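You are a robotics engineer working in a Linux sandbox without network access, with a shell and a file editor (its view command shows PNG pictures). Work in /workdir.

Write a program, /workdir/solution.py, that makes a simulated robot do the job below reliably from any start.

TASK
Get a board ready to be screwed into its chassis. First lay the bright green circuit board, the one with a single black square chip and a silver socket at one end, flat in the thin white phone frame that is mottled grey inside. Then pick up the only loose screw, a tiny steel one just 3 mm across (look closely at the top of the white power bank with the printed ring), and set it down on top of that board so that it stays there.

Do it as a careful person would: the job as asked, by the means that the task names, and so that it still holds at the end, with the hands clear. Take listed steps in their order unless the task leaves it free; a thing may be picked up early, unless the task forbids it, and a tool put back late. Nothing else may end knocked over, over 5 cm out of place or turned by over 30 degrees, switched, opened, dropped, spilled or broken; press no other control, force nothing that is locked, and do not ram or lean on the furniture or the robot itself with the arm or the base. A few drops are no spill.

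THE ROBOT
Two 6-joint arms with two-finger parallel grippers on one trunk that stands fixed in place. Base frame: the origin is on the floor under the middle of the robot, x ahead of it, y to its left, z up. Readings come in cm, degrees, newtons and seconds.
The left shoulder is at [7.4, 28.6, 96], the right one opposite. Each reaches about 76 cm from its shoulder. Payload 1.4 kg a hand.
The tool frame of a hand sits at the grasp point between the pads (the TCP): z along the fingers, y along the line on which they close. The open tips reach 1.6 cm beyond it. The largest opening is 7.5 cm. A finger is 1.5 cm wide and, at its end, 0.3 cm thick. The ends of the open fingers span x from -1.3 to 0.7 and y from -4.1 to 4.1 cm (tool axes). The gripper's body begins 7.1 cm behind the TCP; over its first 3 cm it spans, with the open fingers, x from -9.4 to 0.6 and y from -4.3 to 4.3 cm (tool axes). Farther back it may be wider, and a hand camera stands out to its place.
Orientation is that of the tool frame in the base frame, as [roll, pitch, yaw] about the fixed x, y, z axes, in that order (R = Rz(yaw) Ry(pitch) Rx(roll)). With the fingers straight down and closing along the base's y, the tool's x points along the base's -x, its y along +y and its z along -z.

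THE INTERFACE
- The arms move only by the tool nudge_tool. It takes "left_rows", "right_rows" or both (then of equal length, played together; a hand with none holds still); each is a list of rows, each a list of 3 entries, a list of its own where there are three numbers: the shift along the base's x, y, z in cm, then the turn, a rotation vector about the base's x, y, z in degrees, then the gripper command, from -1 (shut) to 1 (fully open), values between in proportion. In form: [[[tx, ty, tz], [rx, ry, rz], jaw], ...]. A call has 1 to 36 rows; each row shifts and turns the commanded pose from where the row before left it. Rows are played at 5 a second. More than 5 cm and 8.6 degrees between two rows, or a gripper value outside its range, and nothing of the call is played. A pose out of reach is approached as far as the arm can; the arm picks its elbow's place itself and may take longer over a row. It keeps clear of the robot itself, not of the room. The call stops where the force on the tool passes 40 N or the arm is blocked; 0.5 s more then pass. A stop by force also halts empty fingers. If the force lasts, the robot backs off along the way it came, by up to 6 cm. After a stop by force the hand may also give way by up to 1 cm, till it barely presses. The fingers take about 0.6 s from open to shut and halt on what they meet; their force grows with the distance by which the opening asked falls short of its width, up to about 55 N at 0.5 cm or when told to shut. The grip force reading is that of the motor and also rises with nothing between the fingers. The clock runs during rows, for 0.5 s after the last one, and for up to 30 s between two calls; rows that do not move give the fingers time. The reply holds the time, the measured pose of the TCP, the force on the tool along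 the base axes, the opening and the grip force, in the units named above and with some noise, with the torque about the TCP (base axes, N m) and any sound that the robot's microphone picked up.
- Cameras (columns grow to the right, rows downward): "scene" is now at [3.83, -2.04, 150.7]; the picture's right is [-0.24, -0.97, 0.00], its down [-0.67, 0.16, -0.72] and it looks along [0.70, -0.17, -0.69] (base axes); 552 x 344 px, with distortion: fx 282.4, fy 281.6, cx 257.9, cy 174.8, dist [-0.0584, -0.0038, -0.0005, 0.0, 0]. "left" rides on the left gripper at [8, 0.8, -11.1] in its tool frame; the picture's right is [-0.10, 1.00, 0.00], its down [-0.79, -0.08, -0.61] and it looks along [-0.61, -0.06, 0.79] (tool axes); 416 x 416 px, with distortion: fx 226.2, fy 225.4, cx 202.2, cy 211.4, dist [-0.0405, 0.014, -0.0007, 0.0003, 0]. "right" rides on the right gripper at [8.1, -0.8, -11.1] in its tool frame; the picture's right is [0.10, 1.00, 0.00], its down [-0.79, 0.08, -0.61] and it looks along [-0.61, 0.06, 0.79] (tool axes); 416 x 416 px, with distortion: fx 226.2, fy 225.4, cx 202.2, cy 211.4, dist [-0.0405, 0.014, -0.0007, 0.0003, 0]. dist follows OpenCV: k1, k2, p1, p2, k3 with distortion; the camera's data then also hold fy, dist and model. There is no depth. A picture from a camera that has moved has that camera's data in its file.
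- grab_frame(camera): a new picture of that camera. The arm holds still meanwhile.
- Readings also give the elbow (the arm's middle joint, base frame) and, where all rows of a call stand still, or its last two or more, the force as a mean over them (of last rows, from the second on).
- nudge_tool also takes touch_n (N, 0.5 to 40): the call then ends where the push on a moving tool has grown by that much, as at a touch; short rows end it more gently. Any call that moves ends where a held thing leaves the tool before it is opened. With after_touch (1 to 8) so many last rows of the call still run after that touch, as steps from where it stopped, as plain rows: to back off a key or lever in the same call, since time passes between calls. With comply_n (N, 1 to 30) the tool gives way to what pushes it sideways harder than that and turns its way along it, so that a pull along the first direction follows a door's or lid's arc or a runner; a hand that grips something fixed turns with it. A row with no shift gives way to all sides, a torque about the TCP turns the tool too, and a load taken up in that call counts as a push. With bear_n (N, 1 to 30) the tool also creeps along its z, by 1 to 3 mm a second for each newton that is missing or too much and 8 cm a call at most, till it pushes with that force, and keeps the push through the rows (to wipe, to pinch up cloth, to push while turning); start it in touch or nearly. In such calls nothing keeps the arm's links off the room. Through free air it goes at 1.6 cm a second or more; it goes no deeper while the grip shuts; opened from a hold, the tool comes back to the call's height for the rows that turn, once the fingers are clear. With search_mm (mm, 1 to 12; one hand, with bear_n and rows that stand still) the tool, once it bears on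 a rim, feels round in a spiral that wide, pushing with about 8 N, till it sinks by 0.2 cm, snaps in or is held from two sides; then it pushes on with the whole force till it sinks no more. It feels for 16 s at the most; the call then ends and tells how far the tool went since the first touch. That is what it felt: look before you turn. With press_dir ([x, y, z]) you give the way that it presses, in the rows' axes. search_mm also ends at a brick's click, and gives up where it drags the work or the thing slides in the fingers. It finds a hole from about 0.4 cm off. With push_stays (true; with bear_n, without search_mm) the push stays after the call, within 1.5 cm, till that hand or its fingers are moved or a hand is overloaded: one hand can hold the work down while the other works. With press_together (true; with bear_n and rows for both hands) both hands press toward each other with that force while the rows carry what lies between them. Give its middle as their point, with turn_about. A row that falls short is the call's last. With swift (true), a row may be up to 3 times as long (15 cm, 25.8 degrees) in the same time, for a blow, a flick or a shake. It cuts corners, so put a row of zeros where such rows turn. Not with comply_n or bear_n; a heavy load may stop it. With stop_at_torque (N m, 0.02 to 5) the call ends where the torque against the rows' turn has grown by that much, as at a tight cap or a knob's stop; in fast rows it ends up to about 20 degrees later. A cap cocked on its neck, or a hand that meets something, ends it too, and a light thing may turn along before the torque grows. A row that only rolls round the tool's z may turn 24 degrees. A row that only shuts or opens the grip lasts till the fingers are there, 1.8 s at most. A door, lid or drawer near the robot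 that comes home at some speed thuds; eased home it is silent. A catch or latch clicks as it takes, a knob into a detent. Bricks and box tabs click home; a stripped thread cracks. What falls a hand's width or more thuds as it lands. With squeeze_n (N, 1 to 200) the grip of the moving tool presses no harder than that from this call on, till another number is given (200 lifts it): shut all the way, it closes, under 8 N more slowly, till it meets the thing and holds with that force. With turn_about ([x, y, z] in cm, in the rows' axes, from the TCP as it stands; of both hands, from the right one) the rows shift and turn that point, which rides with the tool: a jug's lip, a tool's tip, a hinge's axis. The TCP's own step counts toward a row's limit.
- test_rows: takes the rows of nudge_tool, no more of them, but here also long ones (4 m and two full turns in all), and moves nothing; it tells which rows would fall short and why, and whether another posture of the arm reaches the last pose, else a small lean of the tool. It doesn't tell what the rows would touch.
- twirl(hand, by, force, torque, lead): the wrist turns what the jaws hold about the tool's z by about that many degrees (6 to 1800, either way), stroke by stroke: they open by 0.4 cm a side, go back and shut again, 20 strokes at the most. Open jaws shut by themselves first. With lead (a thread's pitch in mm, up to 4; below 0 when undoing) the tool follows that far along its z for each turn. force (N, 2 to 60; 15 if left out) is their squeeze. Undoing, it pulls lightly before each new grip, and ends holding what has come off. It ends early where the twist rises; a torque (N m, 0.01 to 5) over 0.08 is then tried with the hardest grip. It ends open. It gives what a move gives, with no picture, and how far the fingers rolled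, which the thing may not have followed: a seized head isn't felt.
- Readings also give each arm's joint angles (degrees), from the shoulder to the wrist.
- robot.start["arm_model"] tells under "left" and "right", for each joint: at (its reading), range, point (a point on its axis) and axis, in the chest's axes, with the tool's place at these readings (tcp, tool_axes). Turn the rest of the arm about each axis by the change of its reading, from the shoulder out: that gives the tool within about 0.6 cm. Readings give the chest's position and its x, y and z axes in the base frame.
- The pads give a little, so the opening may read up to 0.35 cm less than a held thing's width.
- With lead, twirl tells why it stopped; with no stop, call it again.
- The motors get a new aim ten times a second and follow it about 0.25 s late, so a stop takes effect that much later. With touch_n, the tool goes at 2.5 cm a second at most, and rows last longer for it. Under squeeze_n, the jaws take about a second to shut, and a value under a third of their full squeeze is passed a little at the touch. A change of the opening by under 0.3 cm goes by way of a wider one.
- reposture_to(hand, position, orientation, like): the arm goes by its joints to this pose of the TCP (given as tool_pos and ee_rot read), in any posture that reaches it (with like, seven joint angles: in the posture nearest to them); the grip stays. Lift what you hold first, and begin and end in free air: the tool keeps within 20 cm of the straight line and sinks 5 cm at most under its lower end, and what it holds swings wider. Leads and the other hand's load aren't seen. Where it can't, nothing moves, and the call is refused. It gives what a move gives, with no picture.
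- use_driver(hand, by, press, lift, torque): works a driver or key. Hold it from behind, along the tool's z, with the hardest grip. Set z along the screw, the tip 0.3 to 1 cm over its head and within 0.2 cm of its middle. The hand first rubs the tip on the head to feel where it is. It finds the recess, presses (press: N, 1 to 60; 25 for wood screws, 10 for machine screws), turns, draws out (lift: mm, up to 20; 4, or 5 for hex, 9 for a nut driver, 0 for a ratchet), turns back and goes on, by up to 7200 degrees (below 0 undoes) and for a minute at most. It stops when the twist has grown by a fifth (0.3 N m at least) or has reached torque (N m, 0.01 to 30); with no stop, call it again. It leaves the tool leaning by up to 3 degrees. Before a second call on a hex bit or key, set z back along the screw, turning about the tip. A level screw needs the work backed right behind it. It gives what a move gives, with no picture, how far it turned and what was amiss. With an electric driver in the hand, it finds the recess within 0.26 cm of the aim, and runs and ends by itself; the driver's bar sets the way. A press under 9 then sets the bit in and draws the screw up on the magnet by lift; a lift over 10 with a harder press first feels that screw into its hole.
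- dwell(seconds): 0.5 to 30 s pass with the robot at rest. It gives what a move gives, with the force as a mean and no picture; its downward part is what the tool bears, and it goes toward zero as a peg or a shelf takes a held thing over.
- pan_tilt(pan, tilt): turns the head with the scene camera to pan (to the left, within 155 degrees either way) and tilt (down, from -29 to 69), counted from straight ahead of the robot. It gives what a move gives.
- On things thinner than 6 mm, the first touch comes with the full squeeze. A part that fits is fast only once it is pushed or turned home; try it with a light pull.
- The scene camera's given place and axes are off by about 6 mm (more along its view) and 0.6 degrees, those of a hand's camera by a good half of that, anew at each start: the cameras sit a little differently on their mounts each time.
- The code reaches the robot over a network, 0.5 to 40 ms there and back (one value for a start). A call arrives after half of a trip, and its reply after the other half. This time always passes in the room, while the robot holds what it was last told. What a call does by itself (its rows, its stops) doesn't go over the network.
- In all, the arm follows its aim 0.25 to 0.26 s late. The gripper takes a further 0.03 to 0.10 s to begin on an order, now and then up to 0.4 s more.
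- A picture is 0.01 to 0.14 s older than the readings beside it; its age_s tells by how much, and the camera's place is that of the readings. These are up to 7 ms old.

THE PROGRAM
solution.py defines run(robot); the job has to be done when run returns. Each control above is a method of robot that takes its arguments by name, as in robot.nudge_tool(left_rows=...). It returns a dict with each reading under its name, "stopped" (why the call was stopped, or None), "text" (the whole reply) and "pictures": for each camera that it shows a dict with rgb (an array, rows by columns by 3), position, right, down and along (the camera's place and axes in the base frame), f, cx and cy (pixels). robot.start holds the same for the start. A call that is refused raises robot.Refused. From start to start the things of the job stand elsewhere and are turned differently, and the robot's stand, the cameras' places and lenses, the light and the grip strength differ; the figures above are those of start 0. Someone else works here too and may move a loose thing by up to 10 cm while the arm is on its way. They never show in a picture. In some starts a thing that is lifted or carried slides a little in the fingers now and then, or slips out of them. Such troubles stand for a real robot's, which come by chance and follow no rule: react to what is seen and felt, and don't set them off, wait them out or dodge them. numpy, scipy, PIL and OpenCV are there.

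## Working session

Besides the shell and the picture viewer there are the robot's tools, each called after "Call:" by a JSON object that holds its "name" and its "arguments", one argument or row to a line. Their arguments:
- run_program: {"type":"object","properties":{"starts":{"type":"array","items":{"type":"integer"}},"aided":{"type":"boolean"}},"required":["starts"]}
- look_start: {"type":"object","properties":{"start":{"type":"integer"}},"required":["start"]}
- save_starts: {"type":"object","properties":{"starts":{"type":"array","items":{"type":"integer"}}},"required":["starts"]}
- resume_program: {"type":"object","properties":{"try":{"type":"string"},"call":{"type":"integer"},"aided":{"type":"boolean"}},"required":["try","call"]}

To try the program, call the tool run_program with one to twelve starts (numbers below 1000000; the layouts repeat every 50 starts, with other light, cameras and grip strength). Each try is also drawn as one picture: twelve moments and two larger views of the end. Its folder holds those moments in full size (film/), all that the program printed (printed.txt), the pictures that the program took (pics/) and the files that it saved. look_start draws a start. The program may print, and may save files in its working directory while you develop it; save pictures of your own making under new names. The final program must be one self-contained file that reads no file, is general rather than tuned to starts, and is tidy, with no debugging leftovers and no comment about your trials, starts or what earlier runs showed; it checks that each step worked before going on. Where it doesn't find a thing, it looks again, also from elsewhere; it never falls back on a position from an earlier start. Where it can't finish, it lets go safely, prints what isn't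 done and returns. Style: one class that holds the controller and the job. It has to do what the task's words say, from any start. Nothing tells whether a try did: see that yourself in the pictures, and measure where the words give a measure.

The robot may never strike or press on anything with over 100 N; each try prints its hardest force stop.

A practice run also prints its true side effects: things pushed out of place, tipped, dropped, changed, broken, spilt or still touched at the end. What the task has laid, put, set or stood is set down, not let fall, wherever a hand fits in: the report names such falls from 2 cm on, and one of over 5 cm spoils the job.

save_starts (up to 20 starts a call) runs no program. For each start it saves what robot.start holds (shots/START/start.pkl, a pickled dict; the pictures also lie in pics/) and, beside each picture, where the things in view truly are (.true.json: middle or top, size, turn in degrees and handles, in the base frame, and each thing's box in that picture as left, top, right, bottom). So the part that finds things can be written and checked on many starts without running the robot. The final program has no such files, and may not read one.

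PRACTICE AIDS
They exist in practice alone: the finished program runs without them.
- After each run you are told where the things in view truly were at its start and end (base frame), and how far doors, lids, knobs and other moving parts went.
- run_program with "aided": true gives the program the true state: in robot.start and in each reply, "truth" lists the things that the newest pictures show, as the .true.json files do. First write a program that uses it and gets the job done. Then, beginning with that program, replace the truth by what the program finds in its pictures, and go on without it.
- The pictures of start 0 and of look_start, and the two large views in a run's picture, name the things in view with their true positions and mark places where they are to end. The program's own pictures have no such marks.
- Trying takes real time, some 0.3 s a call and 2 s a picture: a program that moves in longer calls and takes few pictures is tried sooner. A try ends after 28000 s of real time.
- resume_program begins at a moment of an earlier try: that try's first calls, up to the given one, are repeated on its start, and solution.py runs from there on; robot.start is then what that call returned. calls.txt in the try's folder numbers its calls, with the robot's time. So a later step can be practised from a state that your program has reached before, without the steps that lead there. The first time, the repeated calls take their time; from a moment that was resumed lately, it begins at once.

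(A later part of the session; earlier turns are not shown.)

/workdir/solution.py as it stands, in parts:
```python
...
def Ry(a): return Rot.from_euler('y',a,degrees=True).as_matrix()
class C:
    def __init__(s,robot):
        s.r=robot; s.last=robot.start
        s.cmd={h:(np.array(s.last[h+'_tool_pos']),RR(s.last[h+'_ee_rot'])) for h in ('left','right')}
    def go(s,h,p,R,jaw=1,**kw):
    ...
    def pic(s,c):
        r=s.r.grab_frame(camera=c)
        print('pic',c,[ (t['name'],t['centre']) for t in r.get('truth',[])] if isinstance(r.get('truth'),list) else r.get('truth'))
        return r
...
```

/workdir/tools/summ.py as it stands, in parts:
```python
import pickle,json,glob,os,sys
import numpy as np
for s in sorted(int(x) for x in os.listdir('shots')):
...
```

Call:
{"name": "run_program", "arguments": {
  "starts": [0],
  "aided": true
}}

```text
start 0: the program ran to its end; ended at 22 s after 20 calls; force stops 0; side effects: loose screw was dragged, not carried; picture: runs/003_start0/film.png
truly, at the start (base frame, cm): charging board middle [44.2, -21.7, 76.3], turned -178.0 degrees; white phone frame middle [68.2, -15.0, 76.3], turned 47.0 degrees; wireless power bank middle [52.9, 10.0, 76.9], turned 0.0 degrees; power bank button middle [55.4, 1.9, 77.9], slid to -0.0 (shut 0.0, open 0.2)
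truly, at the end (base frame, cm): charging board middle [44.2, -21.7, 76.3], turned -178.0 degrees; white phone frame middle [68.2, -15.0, 76.3], turned 47.0 degrees; tiny loose screw middle [51.4, 4.0, 77.9], turned -86.0 degrees; power bank button middle [55.4, 1.9, 77.9], slid to -0.0 (shut 0.0, open 0.2); wireless power bank middle [52.9, 10.0, 76.9], turned 0.0 degrees; red opened phone middle [73.5, 2.0, 76.4], turned -90.0 degrees
truly, parts that move: power bank button slides from 0 (shut) to 2 (open) mm: -0 at the start, -0 to -0 on the way, -0 at the end; hot plate dial turns from -50 (shut) to 50 (open) degrees: -50 at the start, -50 to -50 on the way, -50 at the end; hot plate power button slides from 0 (shut) to 2 (open) mm: -0 at the start, -0 to -0 on the way, -0 at the end; charger lid turns from 0 (shut) to 105 (open) degrees: -0 at the start, -0 to -0 on the way, -0 at the end; soldering iron power button slides from 0 (shut) to 2 (open) mm: -0 at the start, -0 to -0 on the way, -0 at the end; charger power button slides from 0 (shut) to 2 (open) mm: -0 at the start, -0 to -0 on the way, -0 at the end
 0.7] None [] 12.1
right cmd [ 44.  -21.7  86. ] err [-0.03 -0.04  0.35] rot [ 0.2 -0.7  0.1] F [-3.9, -1.7, -0.1] None [] 14.0
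pic right [('charging board', [44.2, -21.7, 76.3]), ('white phone frame', [68.2, -15.0, 76.3]), ('tiny loose screw', [51.4, 4.0, 77.9]), ('power bank button', [55.4, 1.9, 77.9]), ('wireless power bank', [52.9, 10.0, 76.9]), ('red opened phone', [73.5, 2.0, 76.4])]
right cmd [ 44.  -21.7  80. ] err [0.23 0.06 0.52] rot [ 0.2 -0.7  0.1] F [-0.1, 0.0, 1.0] None [] 15.3
pic right [('charging board', [44.2, -21.7, 76.3]), ('white phone frame', [68.2, -15.0, 76.3]), ('tiny loose screw', [51.4, 4.0, 77.9]), ('power bank button', [55.4, 1.9, 77.9]), ('wireless power bank', [52.9, 10.0, 76.9]), ('red opened phone', [73.5, 2.0, 76.4])]
right cmd [ 44.  -21.7  86. ] err [-0.23 -0.1  -0.59] rot [-0.1  0.9  0.1] F [0.5, 0.0, -1.4] None [] 16.7
right cmd [ 66 -15  82] err [-0.1  -0.28  0.33] rot [ 0.2  0.  -0.8] F [-11.5, -3.4, 0.8] None [] 19.2
pic right [('charging board', [44.2, -21.7, 76.3]), ('white phone frame', [68.2, -15.0, 76.3]), ('tiny loose screw', [51.4, 4.0, 77.9]), ('red opened phone', [73.5, 2.0, 76.4]), ('power bank button', [55.4, 1.9, 77.9]), ('hot plate dial', [88.5, -12.8, 78.8]), ('charger power button', [87.7, -33.2, 78.5]), ('hot plate power button', [89.3, -0.2, 79.1]), ('wireless power bank', [52.9, 10.0, 76.9]), ('screen hot plate', [95.0, -7.0, 79.6]), ('battery charger', [92.5, -30.0, 77.4]), ('charger lid', [93.6, -29.9, 79.3]), ('gold back cover', [88.0, 10.5, 76.3]), ('screen hot plate cord', [105.5, -18.8, 78.3]), ('cordless soldering iron', [89.2, -51.5, 78.6]), ('screen hot plate plug', [109.0, -21.0, 87.0])]
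pic scene [('charging board', [44.2, -21.7, 76.3]), ('white phone frame', [68.2, -15.0, 76.3]), ('tiny loose screw', [51.4, 4.0, 77.9]), ('red opened phone', [73.5, 2.0, 76.4]), ('power bank button', [55.4, 1.9, 77.9]), ('hot plate dial', [88.5, -12.8, 78.8]), ('charger power button', [87.7, -33.2, 78.5]), ('hot plate power button', [89.3, -0.2, 79.1]), ('wireless power bank', [52.9, 10.0, 76.9]), ('screen hot plate', [95.0, -7.0, 79.6]), ('battery charger', [92.5, -30.0, 77.4]), ('charger lid', [93.6, -29.9, 79.3]), ('gold back cover', [88.0, 10.5, 76.3]), ('screen hot plate cord', [105.5, -18.8, 78.3]), ('cordless soldering iron', [89.2, -51.5, 78.6]), ('soldering iron rest', [87.4, -51.5, 77.4])]
right cmd [ 44.  -21.7  90. ] err [ 0.06  0.1  -0.48] rot [-0.3  0.4  0.5] F [2.6, 0.5, -1.0] None [] 21.9
```

```bash
cd /workdir/runs/003_start0; ls . pics film; cat calls.txt | cut -c1-200; grep -v "^pic" printed.txt | cut -c1-900 | head -60
```

```text
.:
calls.txt
film
film.png
pics
printed.txt
solution.py

film:
00_0s.png
01_0s.png
02_6s.png
03_6s.png
04_12s.png
05_12s.png
06_19s.png
07_19s.png
08_19s.png
09_19s.png
10_22s.png
11_22s.png

pics:
000_left.json
000_left.png
000_right.json
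000_right.png
000_scene.json
000_scene.png
002_left.json
002_left.png
007_left.json
007_left.png
009_left.json
009_left.png
011_left.json
011_left.png
015_right.json
015_right.png
017_right.json
017_right.png
021_right.json
021_right.png
022_scene.json
022_scene.png
1 2.5 s nudge_tool
2 2.5 s grab_frame
3 3.7 s nudge_tool
4 4.8 s nudge_tool
5 6.5 s nudge_tool
6 6.5 s grab_frame
7 7.6 s nudge_tool
8 7.6 s grab_frame
9 9.2 s nudge_tool
10 9.2 s grab_frame
11 12.1 s nudge_tool
12 14.0 s nudge_tool
13 14.0 s grab_frame
14 15.3 s nudge_tool
15 15.3 s grab_frame
16 16.7 s nudge_tool
17 19.2 s nudge_tool
18 19.2 s grab_frame
19 19.2 s grab_frame
20 21.9 s nudge_tool
[{'name': 'charging board', 'centre': [44.2, -21.7, 76.3], 'size': [9.0, 6.0, 0.6], 'yaw': -178.0, 'tilt': 0, 'foot_top_z': [76.0, 76.6]}, {'name': 'white phone frame', 'centre': [68.2, -15.0, 76.3], 'size': [14.8, 7.2, 0.6], 'yaw': 47.0, 'tilt': 0, 'foot_top_z': [76.0, 76.6]}, {'name': 'wireless power bank', 'centre': [52.9, 10.0, 76.9], 'size': [8.0, 19.0, 1.8], 'yaw': 0.0, 'tilt': 0, 'foot_top_z': [76.0, 77.8]}, {'name': 'power bank button', 'centre': [55.4, 1.9, 77.9], 'handles': [[55.4, 1.9, 78.0]], 'moves': 'slides', 'axis': [0.0, 0.0, -1.0], 'now': -0.0, 'shut_open': [0.0, 0.2]}]
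left cmd [45 12 90] err [-0.11 -0.17  0.3 ] rot [-0.2 -0.6 -0. ] F [-6.2, 1.9, -1.5] None [] 2.5
clock: 2.5
left_tool_pos: [44.89, 11.83, 90.3]
left_ee_rot: [-179.8, 0.6, -180.0]
left_ft_force: [-6.2, 1.9, -1.5]
left_mean force: [-7.67, 2.62, -1.65]
left_torque: [-0.05, -0.04, 0.05]
left_opening: 7.5
left_finger_force: 0.2
left_joint angles: [22.8, 47.5, 0.0, 55.0, 76.8, 90.0, 22.8]
left_elbow: [25.82, 21.7, 113.79]
right_tool_pos: [33.99, -25.77, 93.87]
right_ee_rot: [179.6, 0.3, 179.9]
right_ft_force: [0.5, -0.6, -0.6]
right_mean force: [0.33, -0.01, -0.03]
right_torque: [0.02, -0.02, 0.02]
right_opening: 7.5
right_finger_force: 0.0
right_joint angles: [7.3, 12.2, 0.0, 100.4, 67.0, 89.7, 7.3]
right_elbow: [13.49, -29.0, 121.81]
left joints allow a turn about the tool's z of: [140.0, -90.0]
chest position: [0.02, 0.0, 95.99]
chest axes: [[1.0, 0.0, 0.0], [0.0, 1.0, 0.0], [0.0, 0.0, 1.0]]
head pan, tilt: [-13.6, 43.6]
taken
dict_keys(['stopped', 'text', 'taken', 'truth', 'pictures'])
left cmd [45 12 90] err [-0.1  -0.17  0.3 ] rot [-0.2 -0.6 -0. ] F [-6.2, 2.3, -1.1] None [] 3.7
left cmd [45 12 90] err [-0.1  -0.17  0.3 ] rot [-0.2 -0.6 -0. ] F [-5.9, 2.4, -1.5] None [] 4.8
left cmd [53 12 84] err [-0.34 -0.24 -0.69] rot [ 0.2  1.2 -0.1] F [2.5, -2.0, -1.4] None [] 6.5
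left cmd [53 12 81] err [ 0.08 -0.41  0.71] rot [-0.5 -0.5 -0.1] F [0.7, -0.6, 2.6] None [] 7.6
left cmd [53 12 81] err [-0.1  -0.24  0.4 ] rot [-0.2 -0.1 -0.2] F [-4.9, 1.4, 0.2] None [] 9.2
left cmd [35 30 95] err [ 0.18 -0.03 -0.21] rot [0.3 0.1 0.1] F [3.7, -1.5, 0.7] None [] 12.1
right cmd [ 44.  -21.7  86. ] err [-0.03 -0.04  0.35] rot [ 0.2 -0.7  0.1] F [-3.9, -1.7, -0.1] None [] 14.0
right cmd [ 44.  -21.7  80. ] err [0.23 0.06 0.52] rot [ 0.2 -0.7  0.1] F [-0.1, 0.0, 1.0] None [] 15.3
right cmd [ 44.  -21.7  86. ] err [-0.23 -0.1  -0.59] rot [-0.1  0.9  0.1] F [0.5, 0.0, -1.4] None [] 16.7
right cmd [ 66 -15  82] err [-0.1  -0.28  0.33] rot [ 0.2  0.  -0.8] F [-11.5, -3.4, 0.8] None [] 19.2
right cmd [ 44.  -21.7  90. ] err [ 0.06  0.1  -0.48] rot [-0.3  0.4  0.5] F [2.6, 0.5, -1.0] None [] 21.9
```

View /workdir/runs/003_start0/film.png

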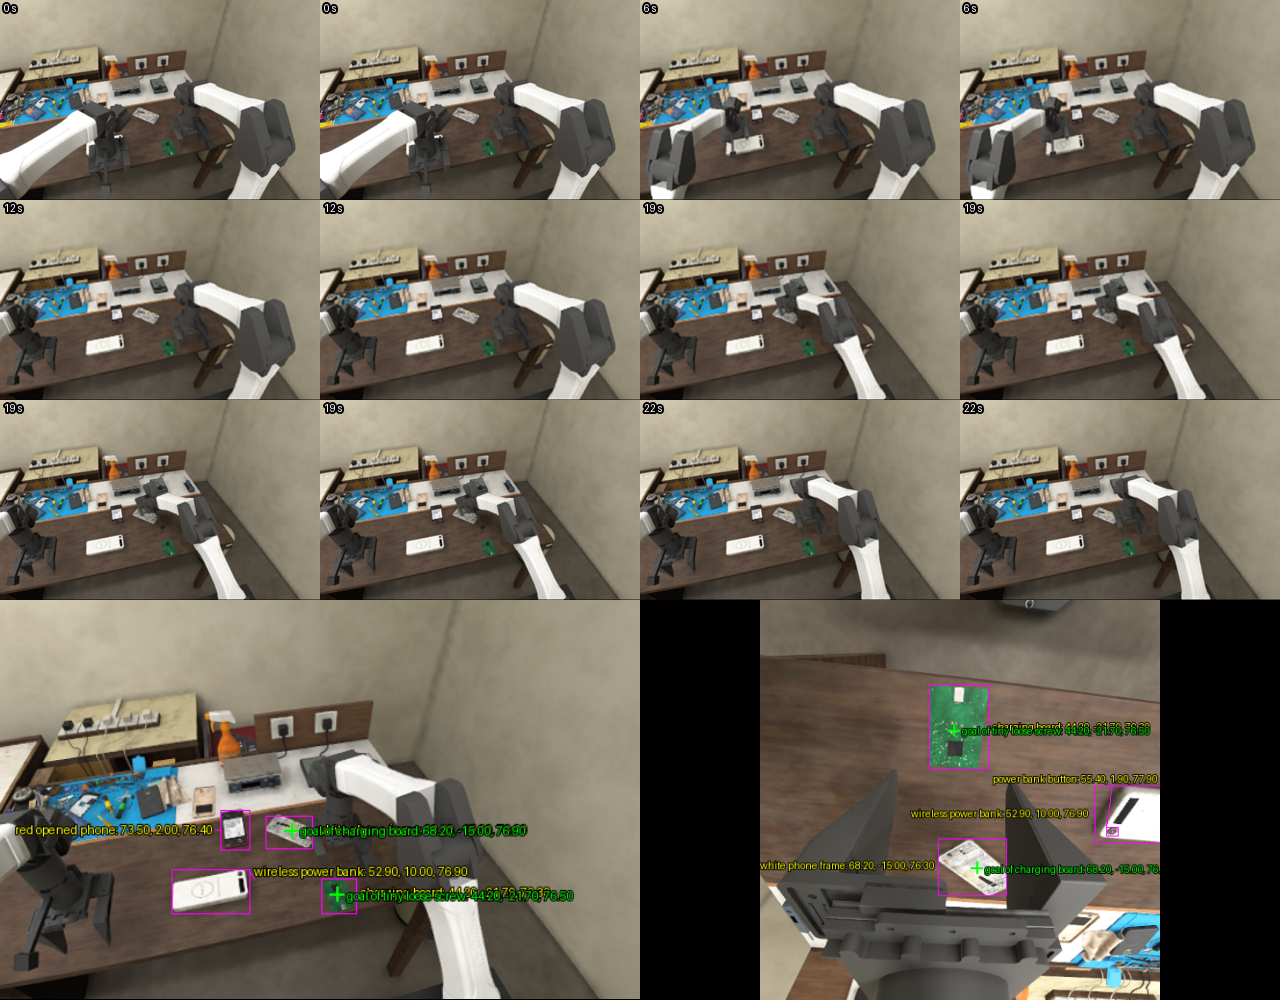

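```bash
cd /workdir; cat > tools/mont.py <<'E'
import sys,cv2,numpy as np
# mont.py out scale cols file[:x0,y0,x1,y1] ...
out,sc,cols=sys.argv[1],float(sys.argv[2]),int(sys.argv[3])
ims=[]
for a in sys.argv[4:]:
    f,*c=a.split(':'); im=cv2.imread(f)
    if c:
        x0,y0,x1,y1=map(int,c[0].split(',')); im=im[y0:y1,x0:x1]
    im=cv2.resize(im,None,fx=sc,fy=sc,interpolation=cv2.INTER_CUBIC)
    cv2.putText(im,f.split('/')[-1][:-4],(3,12),0,0.45,(0,255,255),1)
    ims.append(im)
h=max(i.shape[0] for i in ims); w=max(i.shape[1] for i in ims)
rows=(len(ims)+cols-1)//cols
M=np.zeros((rows*h,cols*w,3),np.uint8)
for k,i in enumerate(ims): M[k//cols*h:k//cols*h+i.shape[0],k%cols*w:k%cols*w+i.shape[1]]=i
cv2.imwrite(out,M)
E
P=runs/003_start0/pics; python3 tools/mont.py view/a.png 1.5 3 $P/002_left.png $P/009_left.png $P/011_left.png $P/015_right.png $P/017_right.png $P/021_right.png
```

```text
(no output)
```

View /workdir/view/a.png

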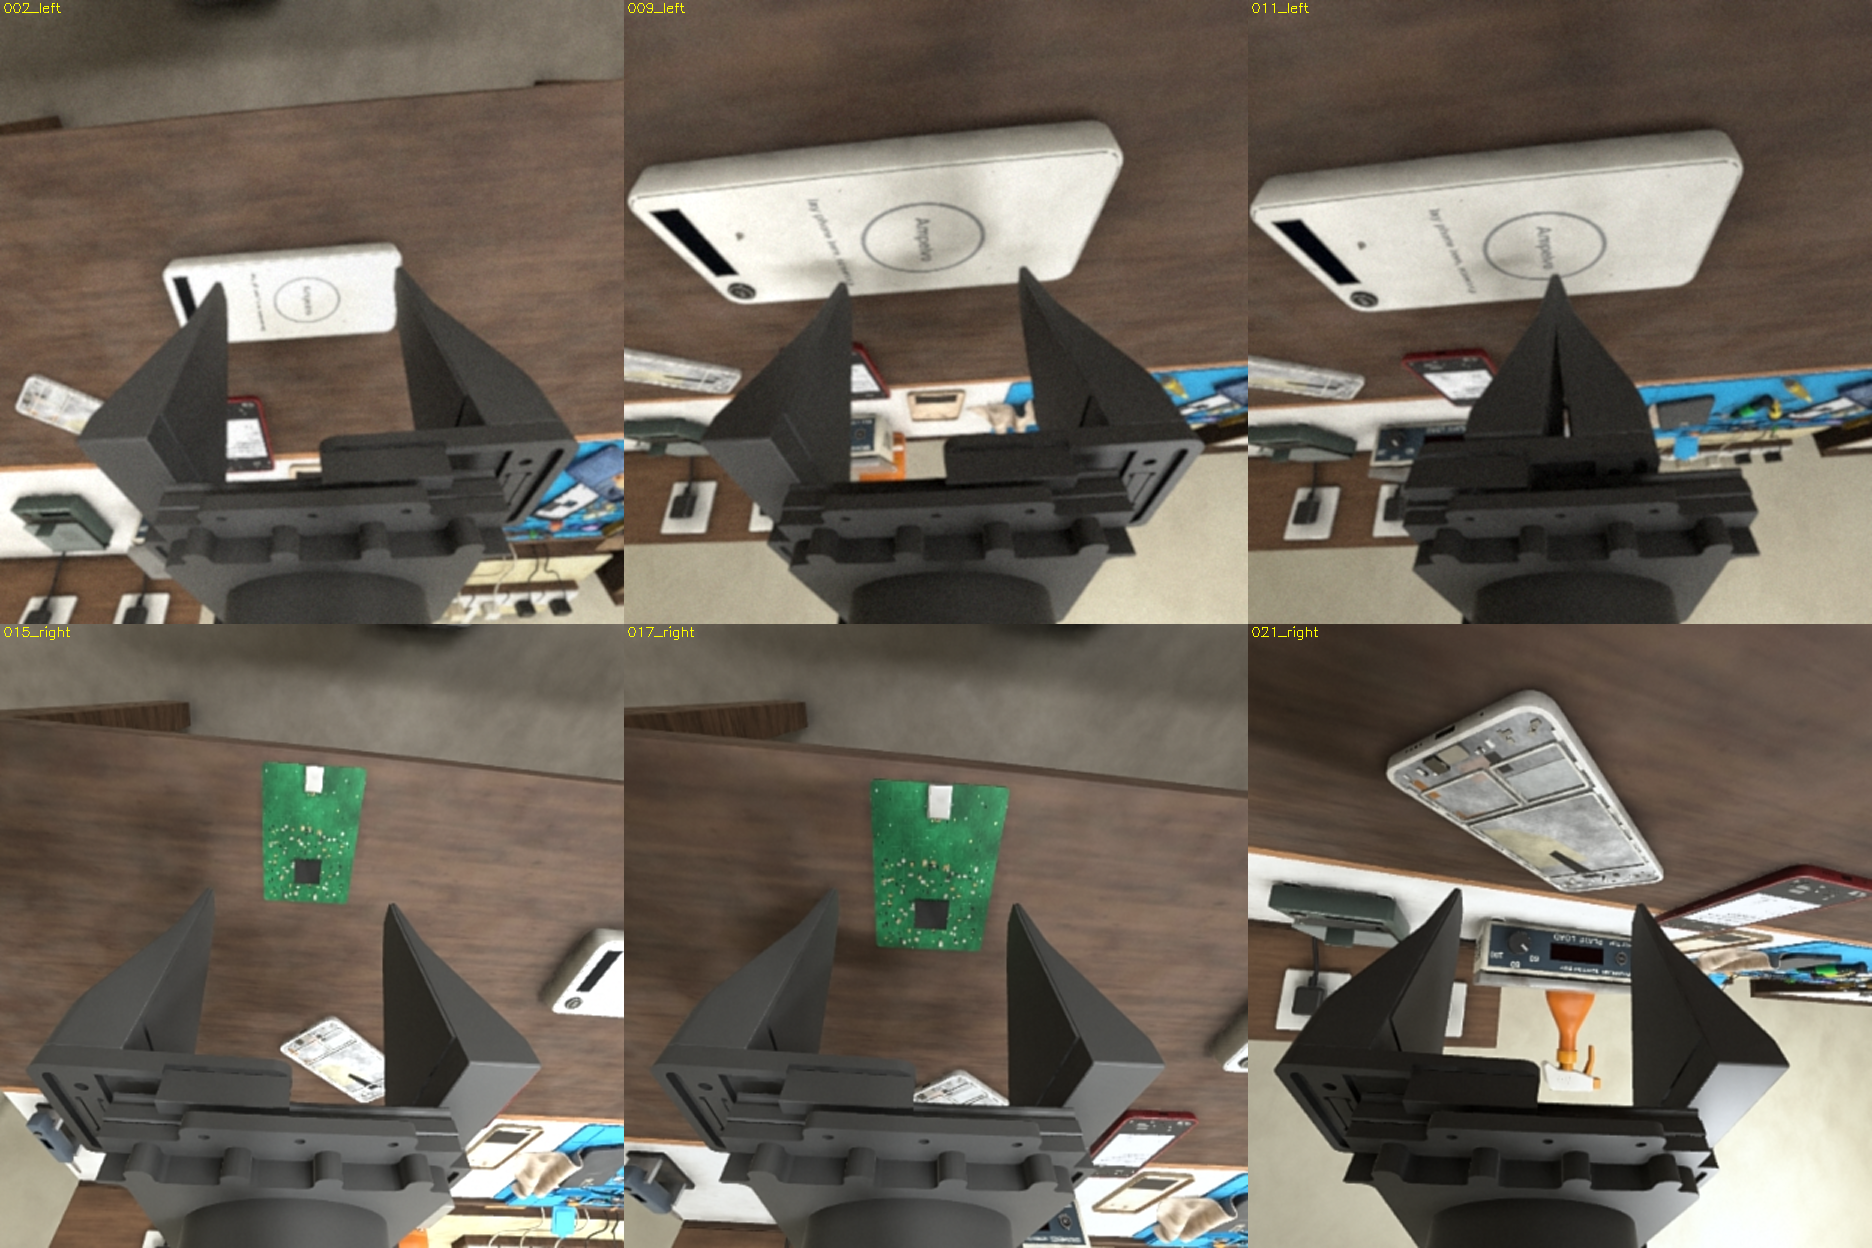

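```bash
cd /workdir; P=runs/003_start0/pics; python3 tools/mont.py view/a.png 4 2 $P/021_right.png:85,35,285,185 $P/009_left.png:0,90,200,240 $P/017_right.png:120,90,320,240 $P/011_left.png:100,130,300,300
```

```text
(no output)
```

View /workdir/view/a.png

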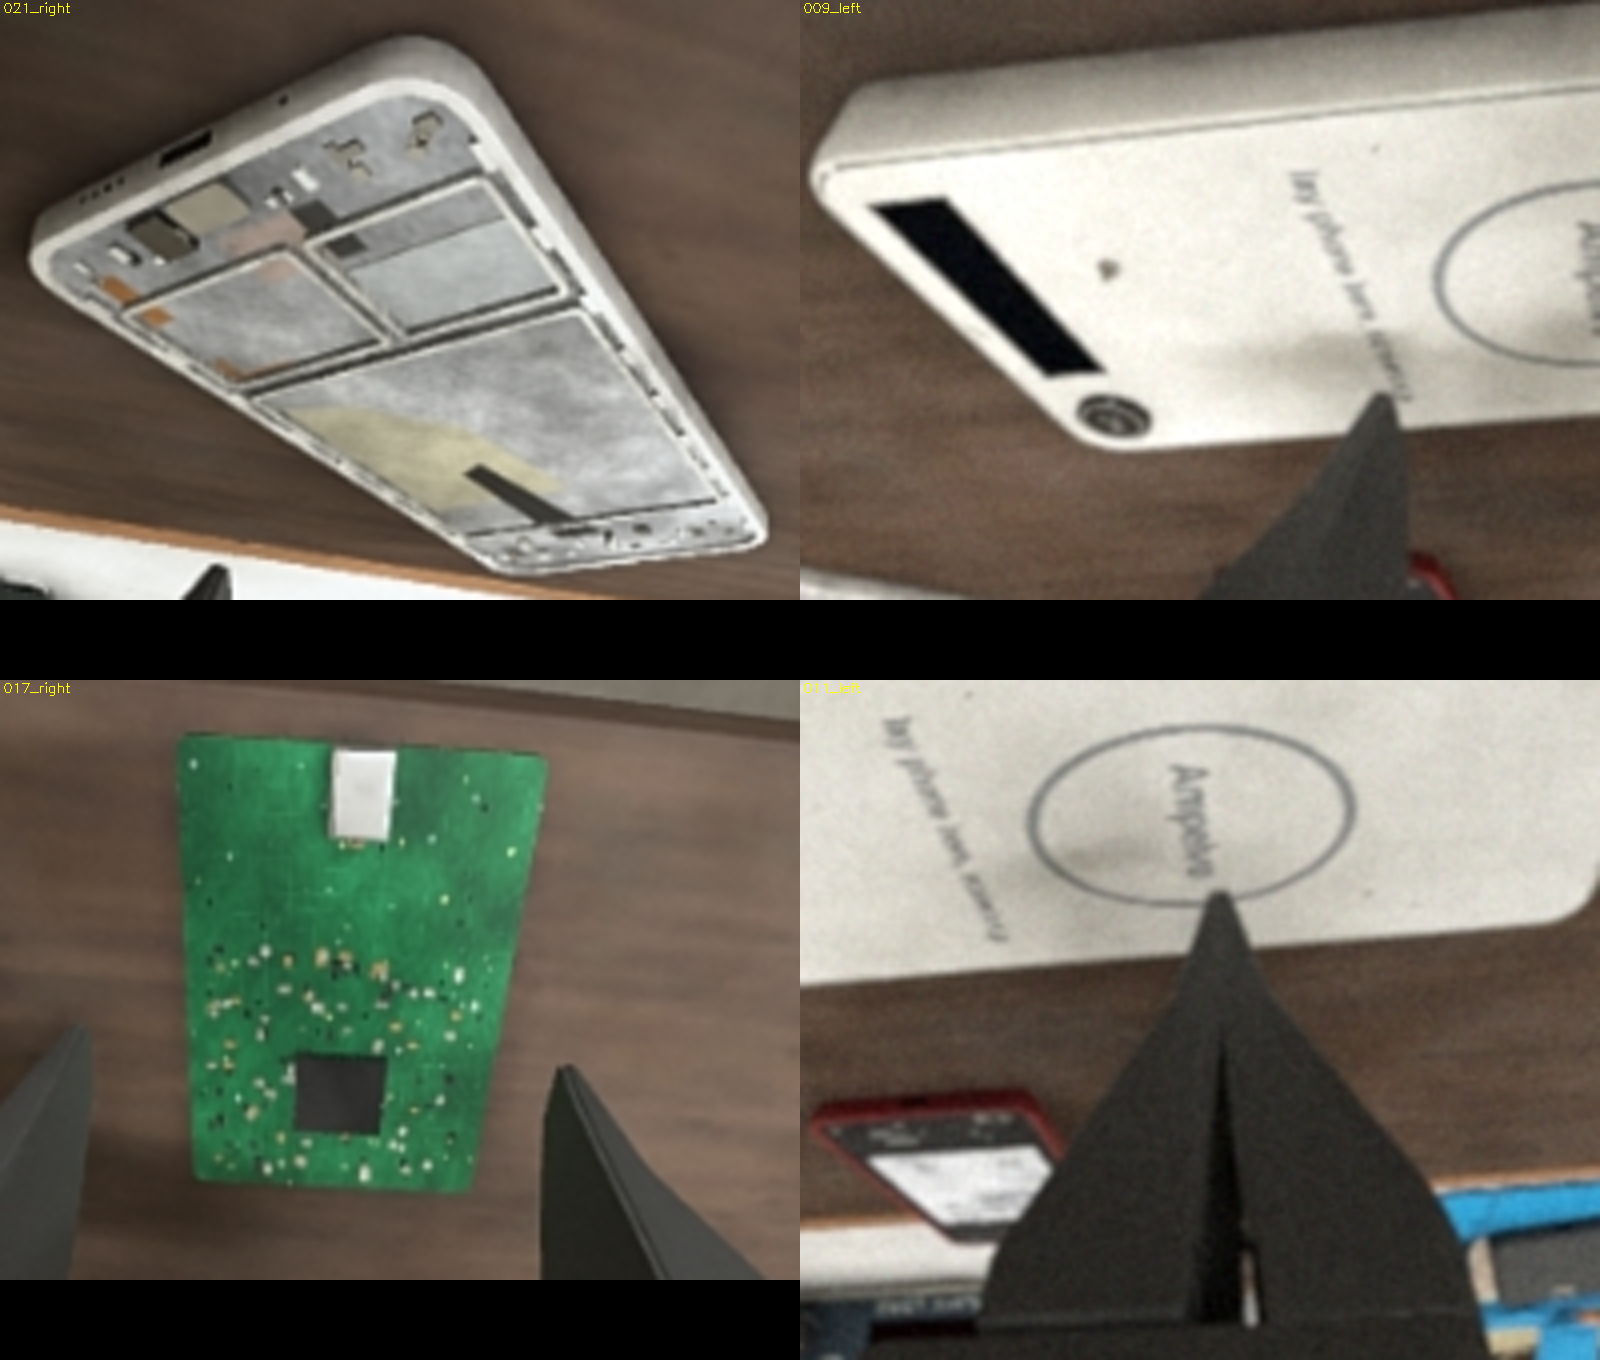

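```bash
cd /workdir/runs/003_start0; grep "^pic" printed.txt | grep -o "('tiny loose screw', [^)]*)"; cd /workdir; grep -l screw shots/*/pics/*.true.json | head -40; grep -ho '{"name": "tiny[^}]*}' shots/*/pics/*.true.json | head -30
```

```text
('tiny loose screw', [51.4, 4.0, 77.9])
('tiny loose screw', [51.4, 4.0, 77.9])
('tiny loose screw', [51.4, 4.0, 77.9])
('tiny loose screw', [51.4, 4.0, 77.9])
('tiny loose screw', [51.4, 4.0, 77.9])
('tiny loose screw', [51.4, 4.0, 77.9])
```

```bash
cd /workdir; cat > tools/kin.py <<'E'
import numpy as np, pickle, json, os
from scipy.spatial.transform import Rotation as Rot
def rv(v): return Rot.from_rotvec(v,degrees=True).as_matrix()
DOWN=np.diag([-1.,1,-1])
Rz=lambda a: rv([0,0,a]); Ry=lambda a: rv([0,a,0]); Rx=lambda a: rv([a,0,0])
def rod(a,t):
    K=np.array([[0,-a[2],a[1]],[a[2],0,-a[0]],[-a[1],a[0],0]]); return np.eye(3)+np.sin(t)*K+(1-np.cos(t))*K@K
class Arm:
    def __init__(s,start,h):
        m=start['arm_model'][h]; k=[0,1,3,4,5,6]
        s.at=np.array(m['at'])[k]; s.rng=np.array(m['range'])[k]
        s.pt=np.array(m['point'])[k]+start['chest position']; s.ax=np.array(m['axis'])[k]; s.ax/=np.linalg.norm(s.ax,axis=1)[:,None]
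        s.tcp=np.array(m['tcp'])+start['chest position']; s.R=Rot.from_matrix(np.array(m['tool_axes']).T).as_matrix()
    def fk(s,q):
        R=np.eye(3); t=np.zeros(3); A=[];P=[]
        for i in range(6):
            A.append(R@s.ax[i]); P.append(R@s.pt[i]+t)
            r=rod(s.ax[i],np.radians(q[i]-s.at[i])); t=t+R@(s.pt[i]-r@s.pt[i]); R=R@r
        p=R@s.tcp+t; A=np.array(A);P=np.array(P)
        return p,R@s.R,np.vstack([np.cross(A,p-P).T,A.T])
    def ik(s,p,R,q0=None,lo=None,hi=None):
        q=s.at.copy() if q0 is None else q0.copy()
        lo=s.rng[:,0]+3; hi=s.rng[:,1]-3; lo[2]=24
        W=np.array([1,1,1,20,20,20.])
        for it in range(40):
            pp,RR,J=s.fk(q); e=np.r_[p-pp,Rot.from_matrix(R@RR.T).as_rotvec()]*W
            if np.linalg.norm(e)<0.03: return q
            J=J*W[:,None]; d=np.degrees(np.linalg.solve(J.T@J+1*np.eye(6),J.T@e)); d*=min(1,25/np.abs(d).max())
            q=np.clip(q+d,lo,hi)
        return None
def truth(s):
    T={}
    for c in ['scene','left','right']:
        for t in json.load(open(f'/workdir/shots/{s}/pics/000_{c}.true.json'))['things']: T.setdefault(t['name'],t)
    return T
def start(s): return pickle.load(open(f'/workdir/shots/{s}/start.pkl','rb'))
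E
cat > /tmp/r.py <<'E'
import sys; sys.path.insert(0,'/workdir/tools')
from kin import *
st=start(0); A={h:Arm(st,h) for h in ('left','right')}
a=A['right']; print(a.fk(a.at)[:2]); q=np.array([0,0,0,0,0,0.]);
for s in range(40):
    T=truth(s); f=T['white phone frame']; c=np.array(f['centre']); 
    out=[]
    for h in ('right','left'):
      a=A[h]; best=None
      sh=np.array([6,-30 if h=='right' else 30]); az=np.degrees(np.arctan2(c[1]-sh[1],c[0]-sh[0]))
      for th in [0,10,-10,20,-20,30,-30,-40,-50,-60]:
        for fl in (0,180):
            yaw=f['yaw']+fl; rel=(yaw-az+180)%360-180
            if abs(rel)>150: continue
            R=Rz(yaw)@Ry(-th)@DOWN; u=Rz(yaw)[:,0]
            for off in (0,-3,3):
                p=np.array([c[0],c[1],76.6])+off*u-1.6*R[:,2]
                q0=np.array([az if h=='right' else -az,60,50,60,90,0.])
                q=a.ik(p,R,q0)
                if q is not None: best=(th,round(rel),off); break
            if best: break
        if best: break
      out.append((h[0],round(np.hypot(*(c[:2]-sh)),1),round((f['yaw']-az+90)%180-90),best))
    print(s,c[:2],out)
E
python3 /tmp/r.py | sed 's/np.float64//g'
```

```text
(array([ 34.  , -25.75,  93.86]), array([[-9.99981921e-01,  3.81986543e-04,  6.00098347e-03],
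       [ 4.17984595e-04,  9.99981921e-01,  5.99858360e-03],
       [-5.99858360e-03,  6.00098347e-03, -9.99964002e-01]]))
0 [ 68.2 -15. ] [('r', (64.0), 33, None), ('l', (76.8), 83, None)]
1 [53.7 -0.2] [('r', (56.2), -68, (-10, 112, 3)), ('l', (56.5), -4, (20, -4, 0))]
2 [56. -8.] [('r', (54.6), -59, (0, 121, 3)), ('l', (62.8), 2, (30, 2, -3))]
3 [55.8 -5.2] [('r', (55.6), -53, (20, -53, 0)), ('l', (61.0), 8, (30, 8, 0))]
4 [62.5 -3.6] [('r', (62.4), -41, None), ('l', (65.7), 15, None)]
5 [56.6 -4.7] [('r', (56.6), -12, (20, -12, 0)), ('l', (61.4), 49, None)]
6 [64.8 -8.8] [('r', (62.5), 52, None), ('l', (70.4), -75, None)]
7 [67.5 -8.5] [('r', (65.1), 67, None), ('l', (72.6), -62, None)]
8 [ 43.8 -10.6] [('r', (42.5), 17, (0, 17, 0)), ('l', (55.5), -89, None)]
9 [65.4  0. ] [('r', (66.5), -50, None), ('l', (66.5), 4, None)]
10 [69.4 -8.6] [('r', (66.9), 54, None), ('l', (74.2), -76, None)]
11 [ 57.6 -11. ] [('r', (55.0), 85, None), ('l', (65.9), -37, None)]
12 [ 68.  -17.9] [('r', (63.2), -58, (-50, 122, 3)), ('l', (78.3), -9, None)]
13 [66.5 -6.5] [('r', (64.9), 66, None), ('l', (70.7), -62, None)]
14 [48. -2.] [('r', (50.5), 56, (0, 56, 0)), ('l', (52.8), -53, (10, -53, 0))]
15 [ 62.8 -11.7] [('r', (59.7), 64, (-40, -116, 3)), ('l', (70.5), -62, None)]
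16 [ 50.9 -15.2] [('r', (47.3), -23, (0, -23, 0)), ('l', (63.7), 40, None)]
17 [57.1 -2.7] [('r', (57.9), -58, (-10, 122, 3)), ('l', (60.7), 3, (20, 3, -3))]
18 [ 58.4 -10.8] [('r', (55.8), -24, (10, -24, -3)), ('l', (66.4), 34, None)]
19 [ 62.9 -11.8] [('r', (59.7), 76, None), ('l', (70.6), -50, None)]
20 [57.2 -7.6] [('r', (55.9), 40, (20, 40, 0)), ('l', (63.5), -80, None)]
21 [48. -7.] [('r', (47.9), 61, (0, -119, 0)), ('l', (56.0), -49, (20, -49, 0))]
22 [53.5 -5.1] [('r', (53.6), -10, (10, -10, -3)), ('l', (59.1), 54, (-20, -126, 3))]
23 [ 54.9 -15.8] [('r', (50.9), -85, (0, 95, 0)), ('l', (67.0), -26, None)]
24 [ 61.6 -11.4] [('r', (58.6), -84, None), ('l', (69.3), -29, None)]
25 [41.7 -6.8] [('r', (42.6), -56, (0, -56, 0)), ('l', (51.3), 23, (0, 23, -3))]
26 [50.2 -6. ] [('r', (50.3), -48, (0, -48, -3)), ('l', (57.0), 20, (20, 20, 0))]
27 [ 57.9 -12.9] [('r', (54.6), -28, (10, -28, -3)), ('l', (67.3), 30, None)]
28 [ 60.8 -11.9] [('r', (57.7), 4, (20, 4, -3)), ('l', (69.0), 59, None)]
29 [ 64.1 -10.8] [('r', (61.2), -27, (30, -27, -3)), ('l', (71.0), 26, None)]
30 [53.  -9.2] [('r', (51.4), -17, (0, -17, -3)), ('l', (61.2), 47, None)]
31 [57.7 -8. ] [('r', (56.2), -12, (20, -12, 0)), ('l', (64.2), 47, None)]
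32 [ 66.7 -10.3] [('r', (63.8), -24, (30, -24, -3)), ('l', (72.9), 28, None)]
33 [47.7 -6.1] [('r', (48.1), -8, (0, -8, 0)), ('l', (55.2), 63, (0, -117, 3))]
34 [59.3 -0.8] [('r', (60.8), -14, (30, -14, 0)), ('l', (61.6), 45, None)]
35 [ 58.6 -11.3] [('r', (55.8), 82, None), ('l', (66.9), -40, None)]
36 [57.7 -9.1] [('r', (55.8), -46, (20, -46, 0)), ('l', (64.8), 13, (30, 13, -3))]
37 [50.6 -9.9] [('r', (48.9), -11, (0, -11, -3)), ('l', (59.8), 55, (-20, -125, 3))]
38 [ 56.5 -11. ] [('r', (54.0), -80, (-10, 100, 0)), ('l', (65.0), -20, None)]
39 [44.1 -7.2] [('r', (44.4), 56, (0, 56, 0)), ('l', (53.2), -49, (10, -49, -3))]
```

```bash
cd /workdir; cat > /tmp/r.py <<'E'
import sys; sys.path.insert(0,'/workdir/tools')
from kin import *
def reach(side,p,R):
    # closed form: returns wrist distance, q5, q6, q4 
    sh=np.array([6,30.*side,96])
    w=p-4.35*R[:,0]-16.7*R[:,2]
    d=w-sh; az=np.arctan2(d[1],d[0]); e=np.array([np.cos(az),np.sin(az),0]); n=np.array([-e[1],e[0],0])
    z=R[:,2]; zp=z-(z@n)*n; zp/=np.linalg.norm(zp)
    j4=w-7.37*zp-(sh+2*e); L=np.linalg.norm(j4)
    a5=np.cross(n,zp)
    q5=np.degrees(np.arcsin(z@n))
    q6=np.degrees(np.arctan2(R[:,1]@a5,R[:,0]@a5))
    return L,q5,q6
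st=start(0); 
print(reach(-1,np.array(st['right_tool_pos']),Rot.from_euler('xyz',st['right_ee_rot'],degrees=True).as_matrix()))
print(reach(1,np.array(st['left_tool_pos']),Rot.from_euler('xyz',st['left_ee_rot'],degrees=True).as_matrix()))
for s in range(40):
    T=truth(s); f=T['white phone frame']; c=np.array(f['centre']); 
    out=[]
    for thmax,offm in ((25,2),(35,3),(40,5)):
      best=None
      for roll in range(0,50,2):
       for side in (-1,):
        for sg in (1,-1):
         for th in sorted(range(-45,thmax+1,5),key=abs):
          for fl in (0,180):
            yaw=f['yaw']+fl
            R=Rz(yaw)@Rx(sg*roll)@Ry(-th)@DOWN; u=Rz(yaw)[:,0]
            for off in (0,-offm,offm):
                p=np.array([c[0],c[1],76.6+3*np.sin(np.radians(roll))])+off*u-1.6*R[:,2]
                L,q5,q6=reach(side,p,R)
                if L<51 and abs(q6)<114 and best is None: best=(sg*roll,th,off,round(q6))
       if best: break
      out.append(best)
    sh=np.array([6,-30]);az=np.degrees(np.arctan2(c[1]-sh[1],c[0]-sh[0]))
    print(s,round(np.hypot(*(c[:2]-sh)),1),round((f['yaw']-az+90)%180-90),out)
E
python3 /tmp/r.py | sed 's/np.float64//g'
```

```text
((37.556504633871675), (0.2592217379122963), (-7.33878364705956))
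((42.536379195954375), (-0.49027274858339337), (45.5431518316876))
0 64.0 33 [(-18, 25, -2, 36), (0, 35, -3, 34), (0, 30, -5, 35)]
1 56.2 -68 [(0, -15, 2, 101), (0, -15, 3, 100), (0, -10, 5, 100)]
2 54.6 -59 [(0, -5, 2, 114), (0, -5, 3, 113), (0, 0, 5, 112)]
3 55.6 -53 [(0, 20, -2, -55), (0, 15, -3, -56), (0, -15, 5, 114)]
4 62.4 -41 [(12, 25, -2, -43), (0, 35, -3, -42), (0, 30, -5, -44)]
5 56.6 -12 [(0, 15, -2, -12), (0, 15, -3, -12), (0, 10, -5, -12)]
6 62.5 52 [(-14, 25, -2, 54), (-6, 35, -3, 55), (0, 40, -5, 57)]
7 65.1 67 [(22, -15, 2, -104), (20, -20, 3, -102), (-18, 40, -5, 75)]
8 42.5 17 [(0, 0, 0, 15), (0, 0, 0, 15), (0, 0, 0, 15)]
9 66.5 -50 [(26, 25, -2, -54), (16, 35, -3, -54), (10, 40, -5, -54)]
10 66.9 54 [(-26, 25, -2, 58), (-20, 35, -3, 59), (10, -40, 5, -114)]
11 55.0 85 [(6, 0, 0, -91), (6, 0, 0, -91), (6, 0, 0, -91)]
12 63.2 -58 [(-4, -45, 2, 112), (-4, -40, 3, 110), (-2, -45, 5, 108)]
13 64.9 66 [(20, -20, 2, -104), (20, -15, 3, -105), (18, -20, 5, -102)]
14 50.5 56 [(0, 0, -2, 54), (0, 0, -3, 55), (0, 0, 5, -114)]
15 59.7 64 [(2, -40, 0, -105), (2, -35, 3, -102), (2, -30, 5, -100)]
16 47.3 -23 [(0, 0, 0, -21), (0, 0, 0, -21), (0, 0, 0, -21)]
17 57.9 -58 [(0, -15, 2, 112), (0, -10, 3, 113), (0, -10, 5, 111)]
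18 55.8 -24 [(0, 15, -2, -24), (0, 15, -3, -25), (0, 10, -5, -26)]
19 59.7 76 [(14, 0, 2, -98), (-12, 30, -3, 83), (-12, 30, -5, 86)]
20 55.9 40 [(0, 15, -2, 41), (0, 15, -3, 42), (0, 10, -5, 43)]
21 47.9 61 [(0, 0, 0, -114), (0, 0, 0, -114), (0, 0, 0, -114)]
22 53.6 -10 [(0, 10, -2, -10), (0, 10, -3, -10), (0, 5, -5, -10)]
23 50.9 -85 [(0, 0, 0, 90), (0, 0, 0, 90), (0, 0, 0, 90)]
24 58.6 -84 [(14, 5, -2, -83), (14, 0, -3, -83), (14, 0, -5, -85)]
25 42.6 -56 [(0, 0, 0, -51), (0, 0, 0, -51), (0, 0, 0, -51)]
26 50.3 -48 [(0, 0, -2, -46), (0, 0, -3, -46), (0, 0, -5, -48)]
27 54.6 -28 [(0, 15, 0, -28), (0, 10, -3, -29), (0, 5, -5, -29)]
28 57.7 4 [(0, 20, -2, 4), (0, 15, -3, 4), (0, 10, -5, 4)]
29 61.2 -27 [(4, 25, -2, -28), (0, 25, -3, -28), (0, 25, -5, -29)]
30 51.4 -17 [(0, 5, -2, -17), (0, 5, -3, -17), (0, 0, -5, -17)]
31 56.2 -12 [(0, 15, -2, -12), (0, 15, -3, -12), (0, 10, -5, -13)]
32 63.8 -24 [(18, 25, -2, -27), (0, 35, -3, -24), (0, 30, -5, -25)]
33 48.1 -8 [(0, 0, 0, -7), (0, 0, 0, -7), (0, 0, 0, -7)]
34 60.8 -14 [(0, 25, -2, -14), (0, 25, -3, -14), (0, 20, -5, -15)]
35 55.8 82 [(-6, 25, 0, 86), (-6, 25, 0, 86), (-6, 25, 0, 86)]
36 55.8 -46 [(0, 20, 0, -46), (0, 15, -3, -48), (0, 10, -5, -49)]
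37 48.9 -11 [(0, 0, -2, -11), (0, 0, -3, -11), (0, 0, -5, -11)]
38 54.0 -80 [(2, 15, -2, -82), (2, 15, -3, -83), (0, -30, -5, 92)]
39 44.4 56 [(0, 0, 0, 52), (0, 0, 0, 52), (0, 0, 5, -113)]
```

```bash
cd /workdir; python3 - <<'E'
s=open('solution.py').read()
s=s[:s.index('def run')].replace("print('pic',c,[ (t['name'],t['centre']) for t in r.get('truth',[])] if isinstance(r.get('truth'),list) else r.get('truth'))","s.log.append((c,r['pictures'][c],{k:v for k,v in s.last.items() if k not in('pictures','text')},r.get('truth'))); pickle.dump(s.log,open('log.pkl','wb'))").replace("s.r=robot;","s.r=robot; s.log=[];").replace("import numpy","import pickle\nimport numpy")
open('tools/base.py','w').write(s)
s+='''
def Rx(a): return Rot.from_euler('x',a,degrees=True).as_matrix()
def run(robot):
    c=C(robot)
    c.go('left',[45,14,102],DOWN)
    c.go('right',[38,-10,99],Rx(80)@DOWN,-1)
    c.go('right',[38,9,99],Rx(80)@DOWN,-1); c.pic('left'); c.pic('scene')
    c.go('right',[38,11,103],Rx(80)@DOWN,-1); c.pic('left')
    c.go('right',[38,11,103],Rx(65)@DOWN,-0.5); c.pic('left')
    c.go('right',[38,-10,99],Rx(80)@DOWN,1)
    c.go('left',[30,35,100],DOWN)
    b=np.array([44.2,-21.7,76.2])
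    for yaw,th,h in [(0,0,10),(0,0,6),(0,0,4),(0,0,6),(0,20,5),(0,30,5),(0,-20,5),(45,0,5),(90,0,5),(90,20,5),(120,0,5),(45,20,5),(0,0,5),(-45,0,5),(-90,0,5),(-90,20,5),(-45,20,5),(0,0,5)]:
        R=Rz(yaw)@Ry(-th)@DOWN
        c.go('right',b+[0,0,h]-Rz(yaw)[:,0]*(h-1.6)*0.6,R); c.pic('right')
    for t in c.log[0][3]:
        if 'screw' in t['name']: print(t)
'''
open('solution.py','w').write(s)
E
```

```text
(no output)
```

Call:
{"name": "run_program", "arguments": {
  "starts": [0],
  "aided": true
}}

```text
start 0: the program ran to its end; ended at 53 s after 47 calls; force stops 0; side effects: none; picture: runs/004_start0/film.png
truly, at the start (base frame, cm): charging board middle [44.2, -21.7, 76.3], turned -178.0 degrees; white phone frame middle [68.2, -15.0, 76.3], turned 47.0 degrees; wireless power bank middle [52.9, 10.0, 76.9], turned 0.0 degrees; power bank button middle [55.4, 1.9, 77.9], slid to -0.0 (shut 0.0, open 0.2)
truly, at the end (base frame, cm): charging board middle [46.3, -15.8, 76.3], turned -177.0 degrees; white phone frame middle [68.2, -15.0, 76.3], turned 47.0 degrees; power bank button middle [55.4, 1.9, 77.9], slid to -0.0 (shut 0.0, open 0.2); wireless power bank middle [52.9, 10.0, 76.9], turned 0.0 degrees; red opened phone middle [73.5, 2.0, 76.4], turned -90.0 degrees
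truly, parts that move: power bank button slides from 0 (shut) to 2 (open) mm: -0 at the start, -0 to -0 on the way, -0 at the end; hot plate dial turns from -50 (shut) to 50 (open) degrees: -50 at the start, -50 to -50 on the way, -50 at the end
, 1.0] None [] 4.8
right cmd [38  9 99] err [ 0.69 -1.07 -0.37] rot [-0.9  0.4 -1.6] F [-2.1, -5.9, 0.1] None [] 7.2
right cmd [ 38  11 103] err [ 1.35 -2.01 -4.3 ] rot [-5.5  4.8 -4.2] F [-3.1, -9.6, -7.4] None [] 8.5
right cmd [ 38  11 103] err [ 1.67 -2.57 -4.95] rot [-7.7  3.5 -5.3] F [-0.5, -7.8, -7.1] None [] 10.1
right cmd [ 38 -10  99] err [-0.02 -0.04  0.18] rot [-0.3 -0.4 -0.1] F [-4.3, 1.3, 0.0] None [] 12.6
left cmd [ 30  35 100] err [-8.32 -4.69 -2.21] rot [-0.2  0.1 -0.1] F [2.5, -0.8, 1.9] None [] 15.3
right cmd [ 39.16 -21.7   86.2 ] err [-0.1  -0.15  0.26] rot [0.5 0.  0.3] F [-3.2, -1.4, 0.4] None [] 18.6
right cmd [ 41.56 -21.7   82.2 ] err [-0.24  0.07  0.17] rot [ 0.2 -0.  -0. ] F [-4.0, 0.4, 0.3] None [] 20.0
right cmd [ 42.76 -21.7   80.2 ] err [-0.28  0.07  0.18] rot [ 0.2 -0.  -0.1] F [-5.1, -0.4, 0.1] None [] 21.1
right cmd [ 41.56 -21.7   82.2 ] err [ 0.11  0.01 -0.51] rot [ 0.1  0.3 -0. ] F [3.6, 1.0, -2.2] None [] 22.2
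right cmd [ 42.16 -21.7   81.2 ] err [ 0.01 -0.11 -0.27] rot [ 0.1  0.8 -0.1] F [3.8, 0.4, -0.4] None [] 23.8
right cmd [ 42.16 -21.7   81.2 ] err [ 0.03 -0.14 -0.22] rot [ 0.1  0.7 -0.1] F [2.9, -0.7, -0.7] None [] 25.1
right cmd [ 42.16 -21.7   81.2 ] err [0.16 0.02 0.32] rot [-0.3 -0.8  0.2] F [-7.4, -0.8, 0.6] None [] 27.6
right cmd [ 42.76 -23.14  81.2 ] err [-0.01 -0.26 -0.41] rot [-0.4  0.6 -0.6] F [4.4, 0.7, -0.8] None [] 30.1
right cmd [ 44.2  -23.74  81.2 ] err [-0.04 -0.26 -0.4 ] rot [-0.1  0.5 -0.5] F [4.4, 0.8, -1.0] None [] 32.5
right cmd [ 44.2  -23.74  81.2 ] err [-0.12 -0.07 -0.35] rot [-0.1  0.6 -0.1] F [3.1, 1.7, -1.0] None [] 34.0
right cmd [ 45.22 -23.47  81.2 ] err [ 0.3  -0.12  0.31] rot [ 0.5 -0.5 -0.4] F [0.7, 0.0, 0.1] None [] 36.1
right cmd [ 42.76 -23.14  81.2 ] err [-0.05  0.01 -0.33] rot [-0.2  0.8  0.6] F [4.1, 0.3, -1.7] None [] 39.5
right cmd [ 42.16 -21.7   81.2 ] err [ 0.11 -0.04  0.23] rot [ 0.4 -0.5  0.3] F [-4.6, -0.3, 0.4] None [] 42.0
right cmd [ 42.76 -20.26  81.2 ] err [-0.07  0.12 -0.42] rot [-0.1  0.6  0.8] F [4.0, 1.0, -0.1] None [] 44.4
right cmd [ 44.2  -19.66  81.2 ] err [-0.05  0.01 -0.36] rot [-0.3  0.6  0.4] F [3.9, 0.2, -1.1] None [] 46.7
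right cmd [ 44.2  -19.66  81.2 ] err [ 0.07 -0.06  0.27] rot [ 0.4 -0.3  0.1] F [-3.5, -1.8, 0.1] None [] 48.2
right cmd [ 42.76 -20.26  81.2 ] err [ 0.07 -0.06 -0.33] rot [-0.4  0.3 -0.2] F [3.5, 1.2, -0.9] None [] 50.6
right cmd [ 42.16 -21.7   81.2 ] err [0.19 0.01 0.27] rot [ 0.1 -0.8  0. ] F [-5.4, -1.0, 1.0] None [] 53.1
```

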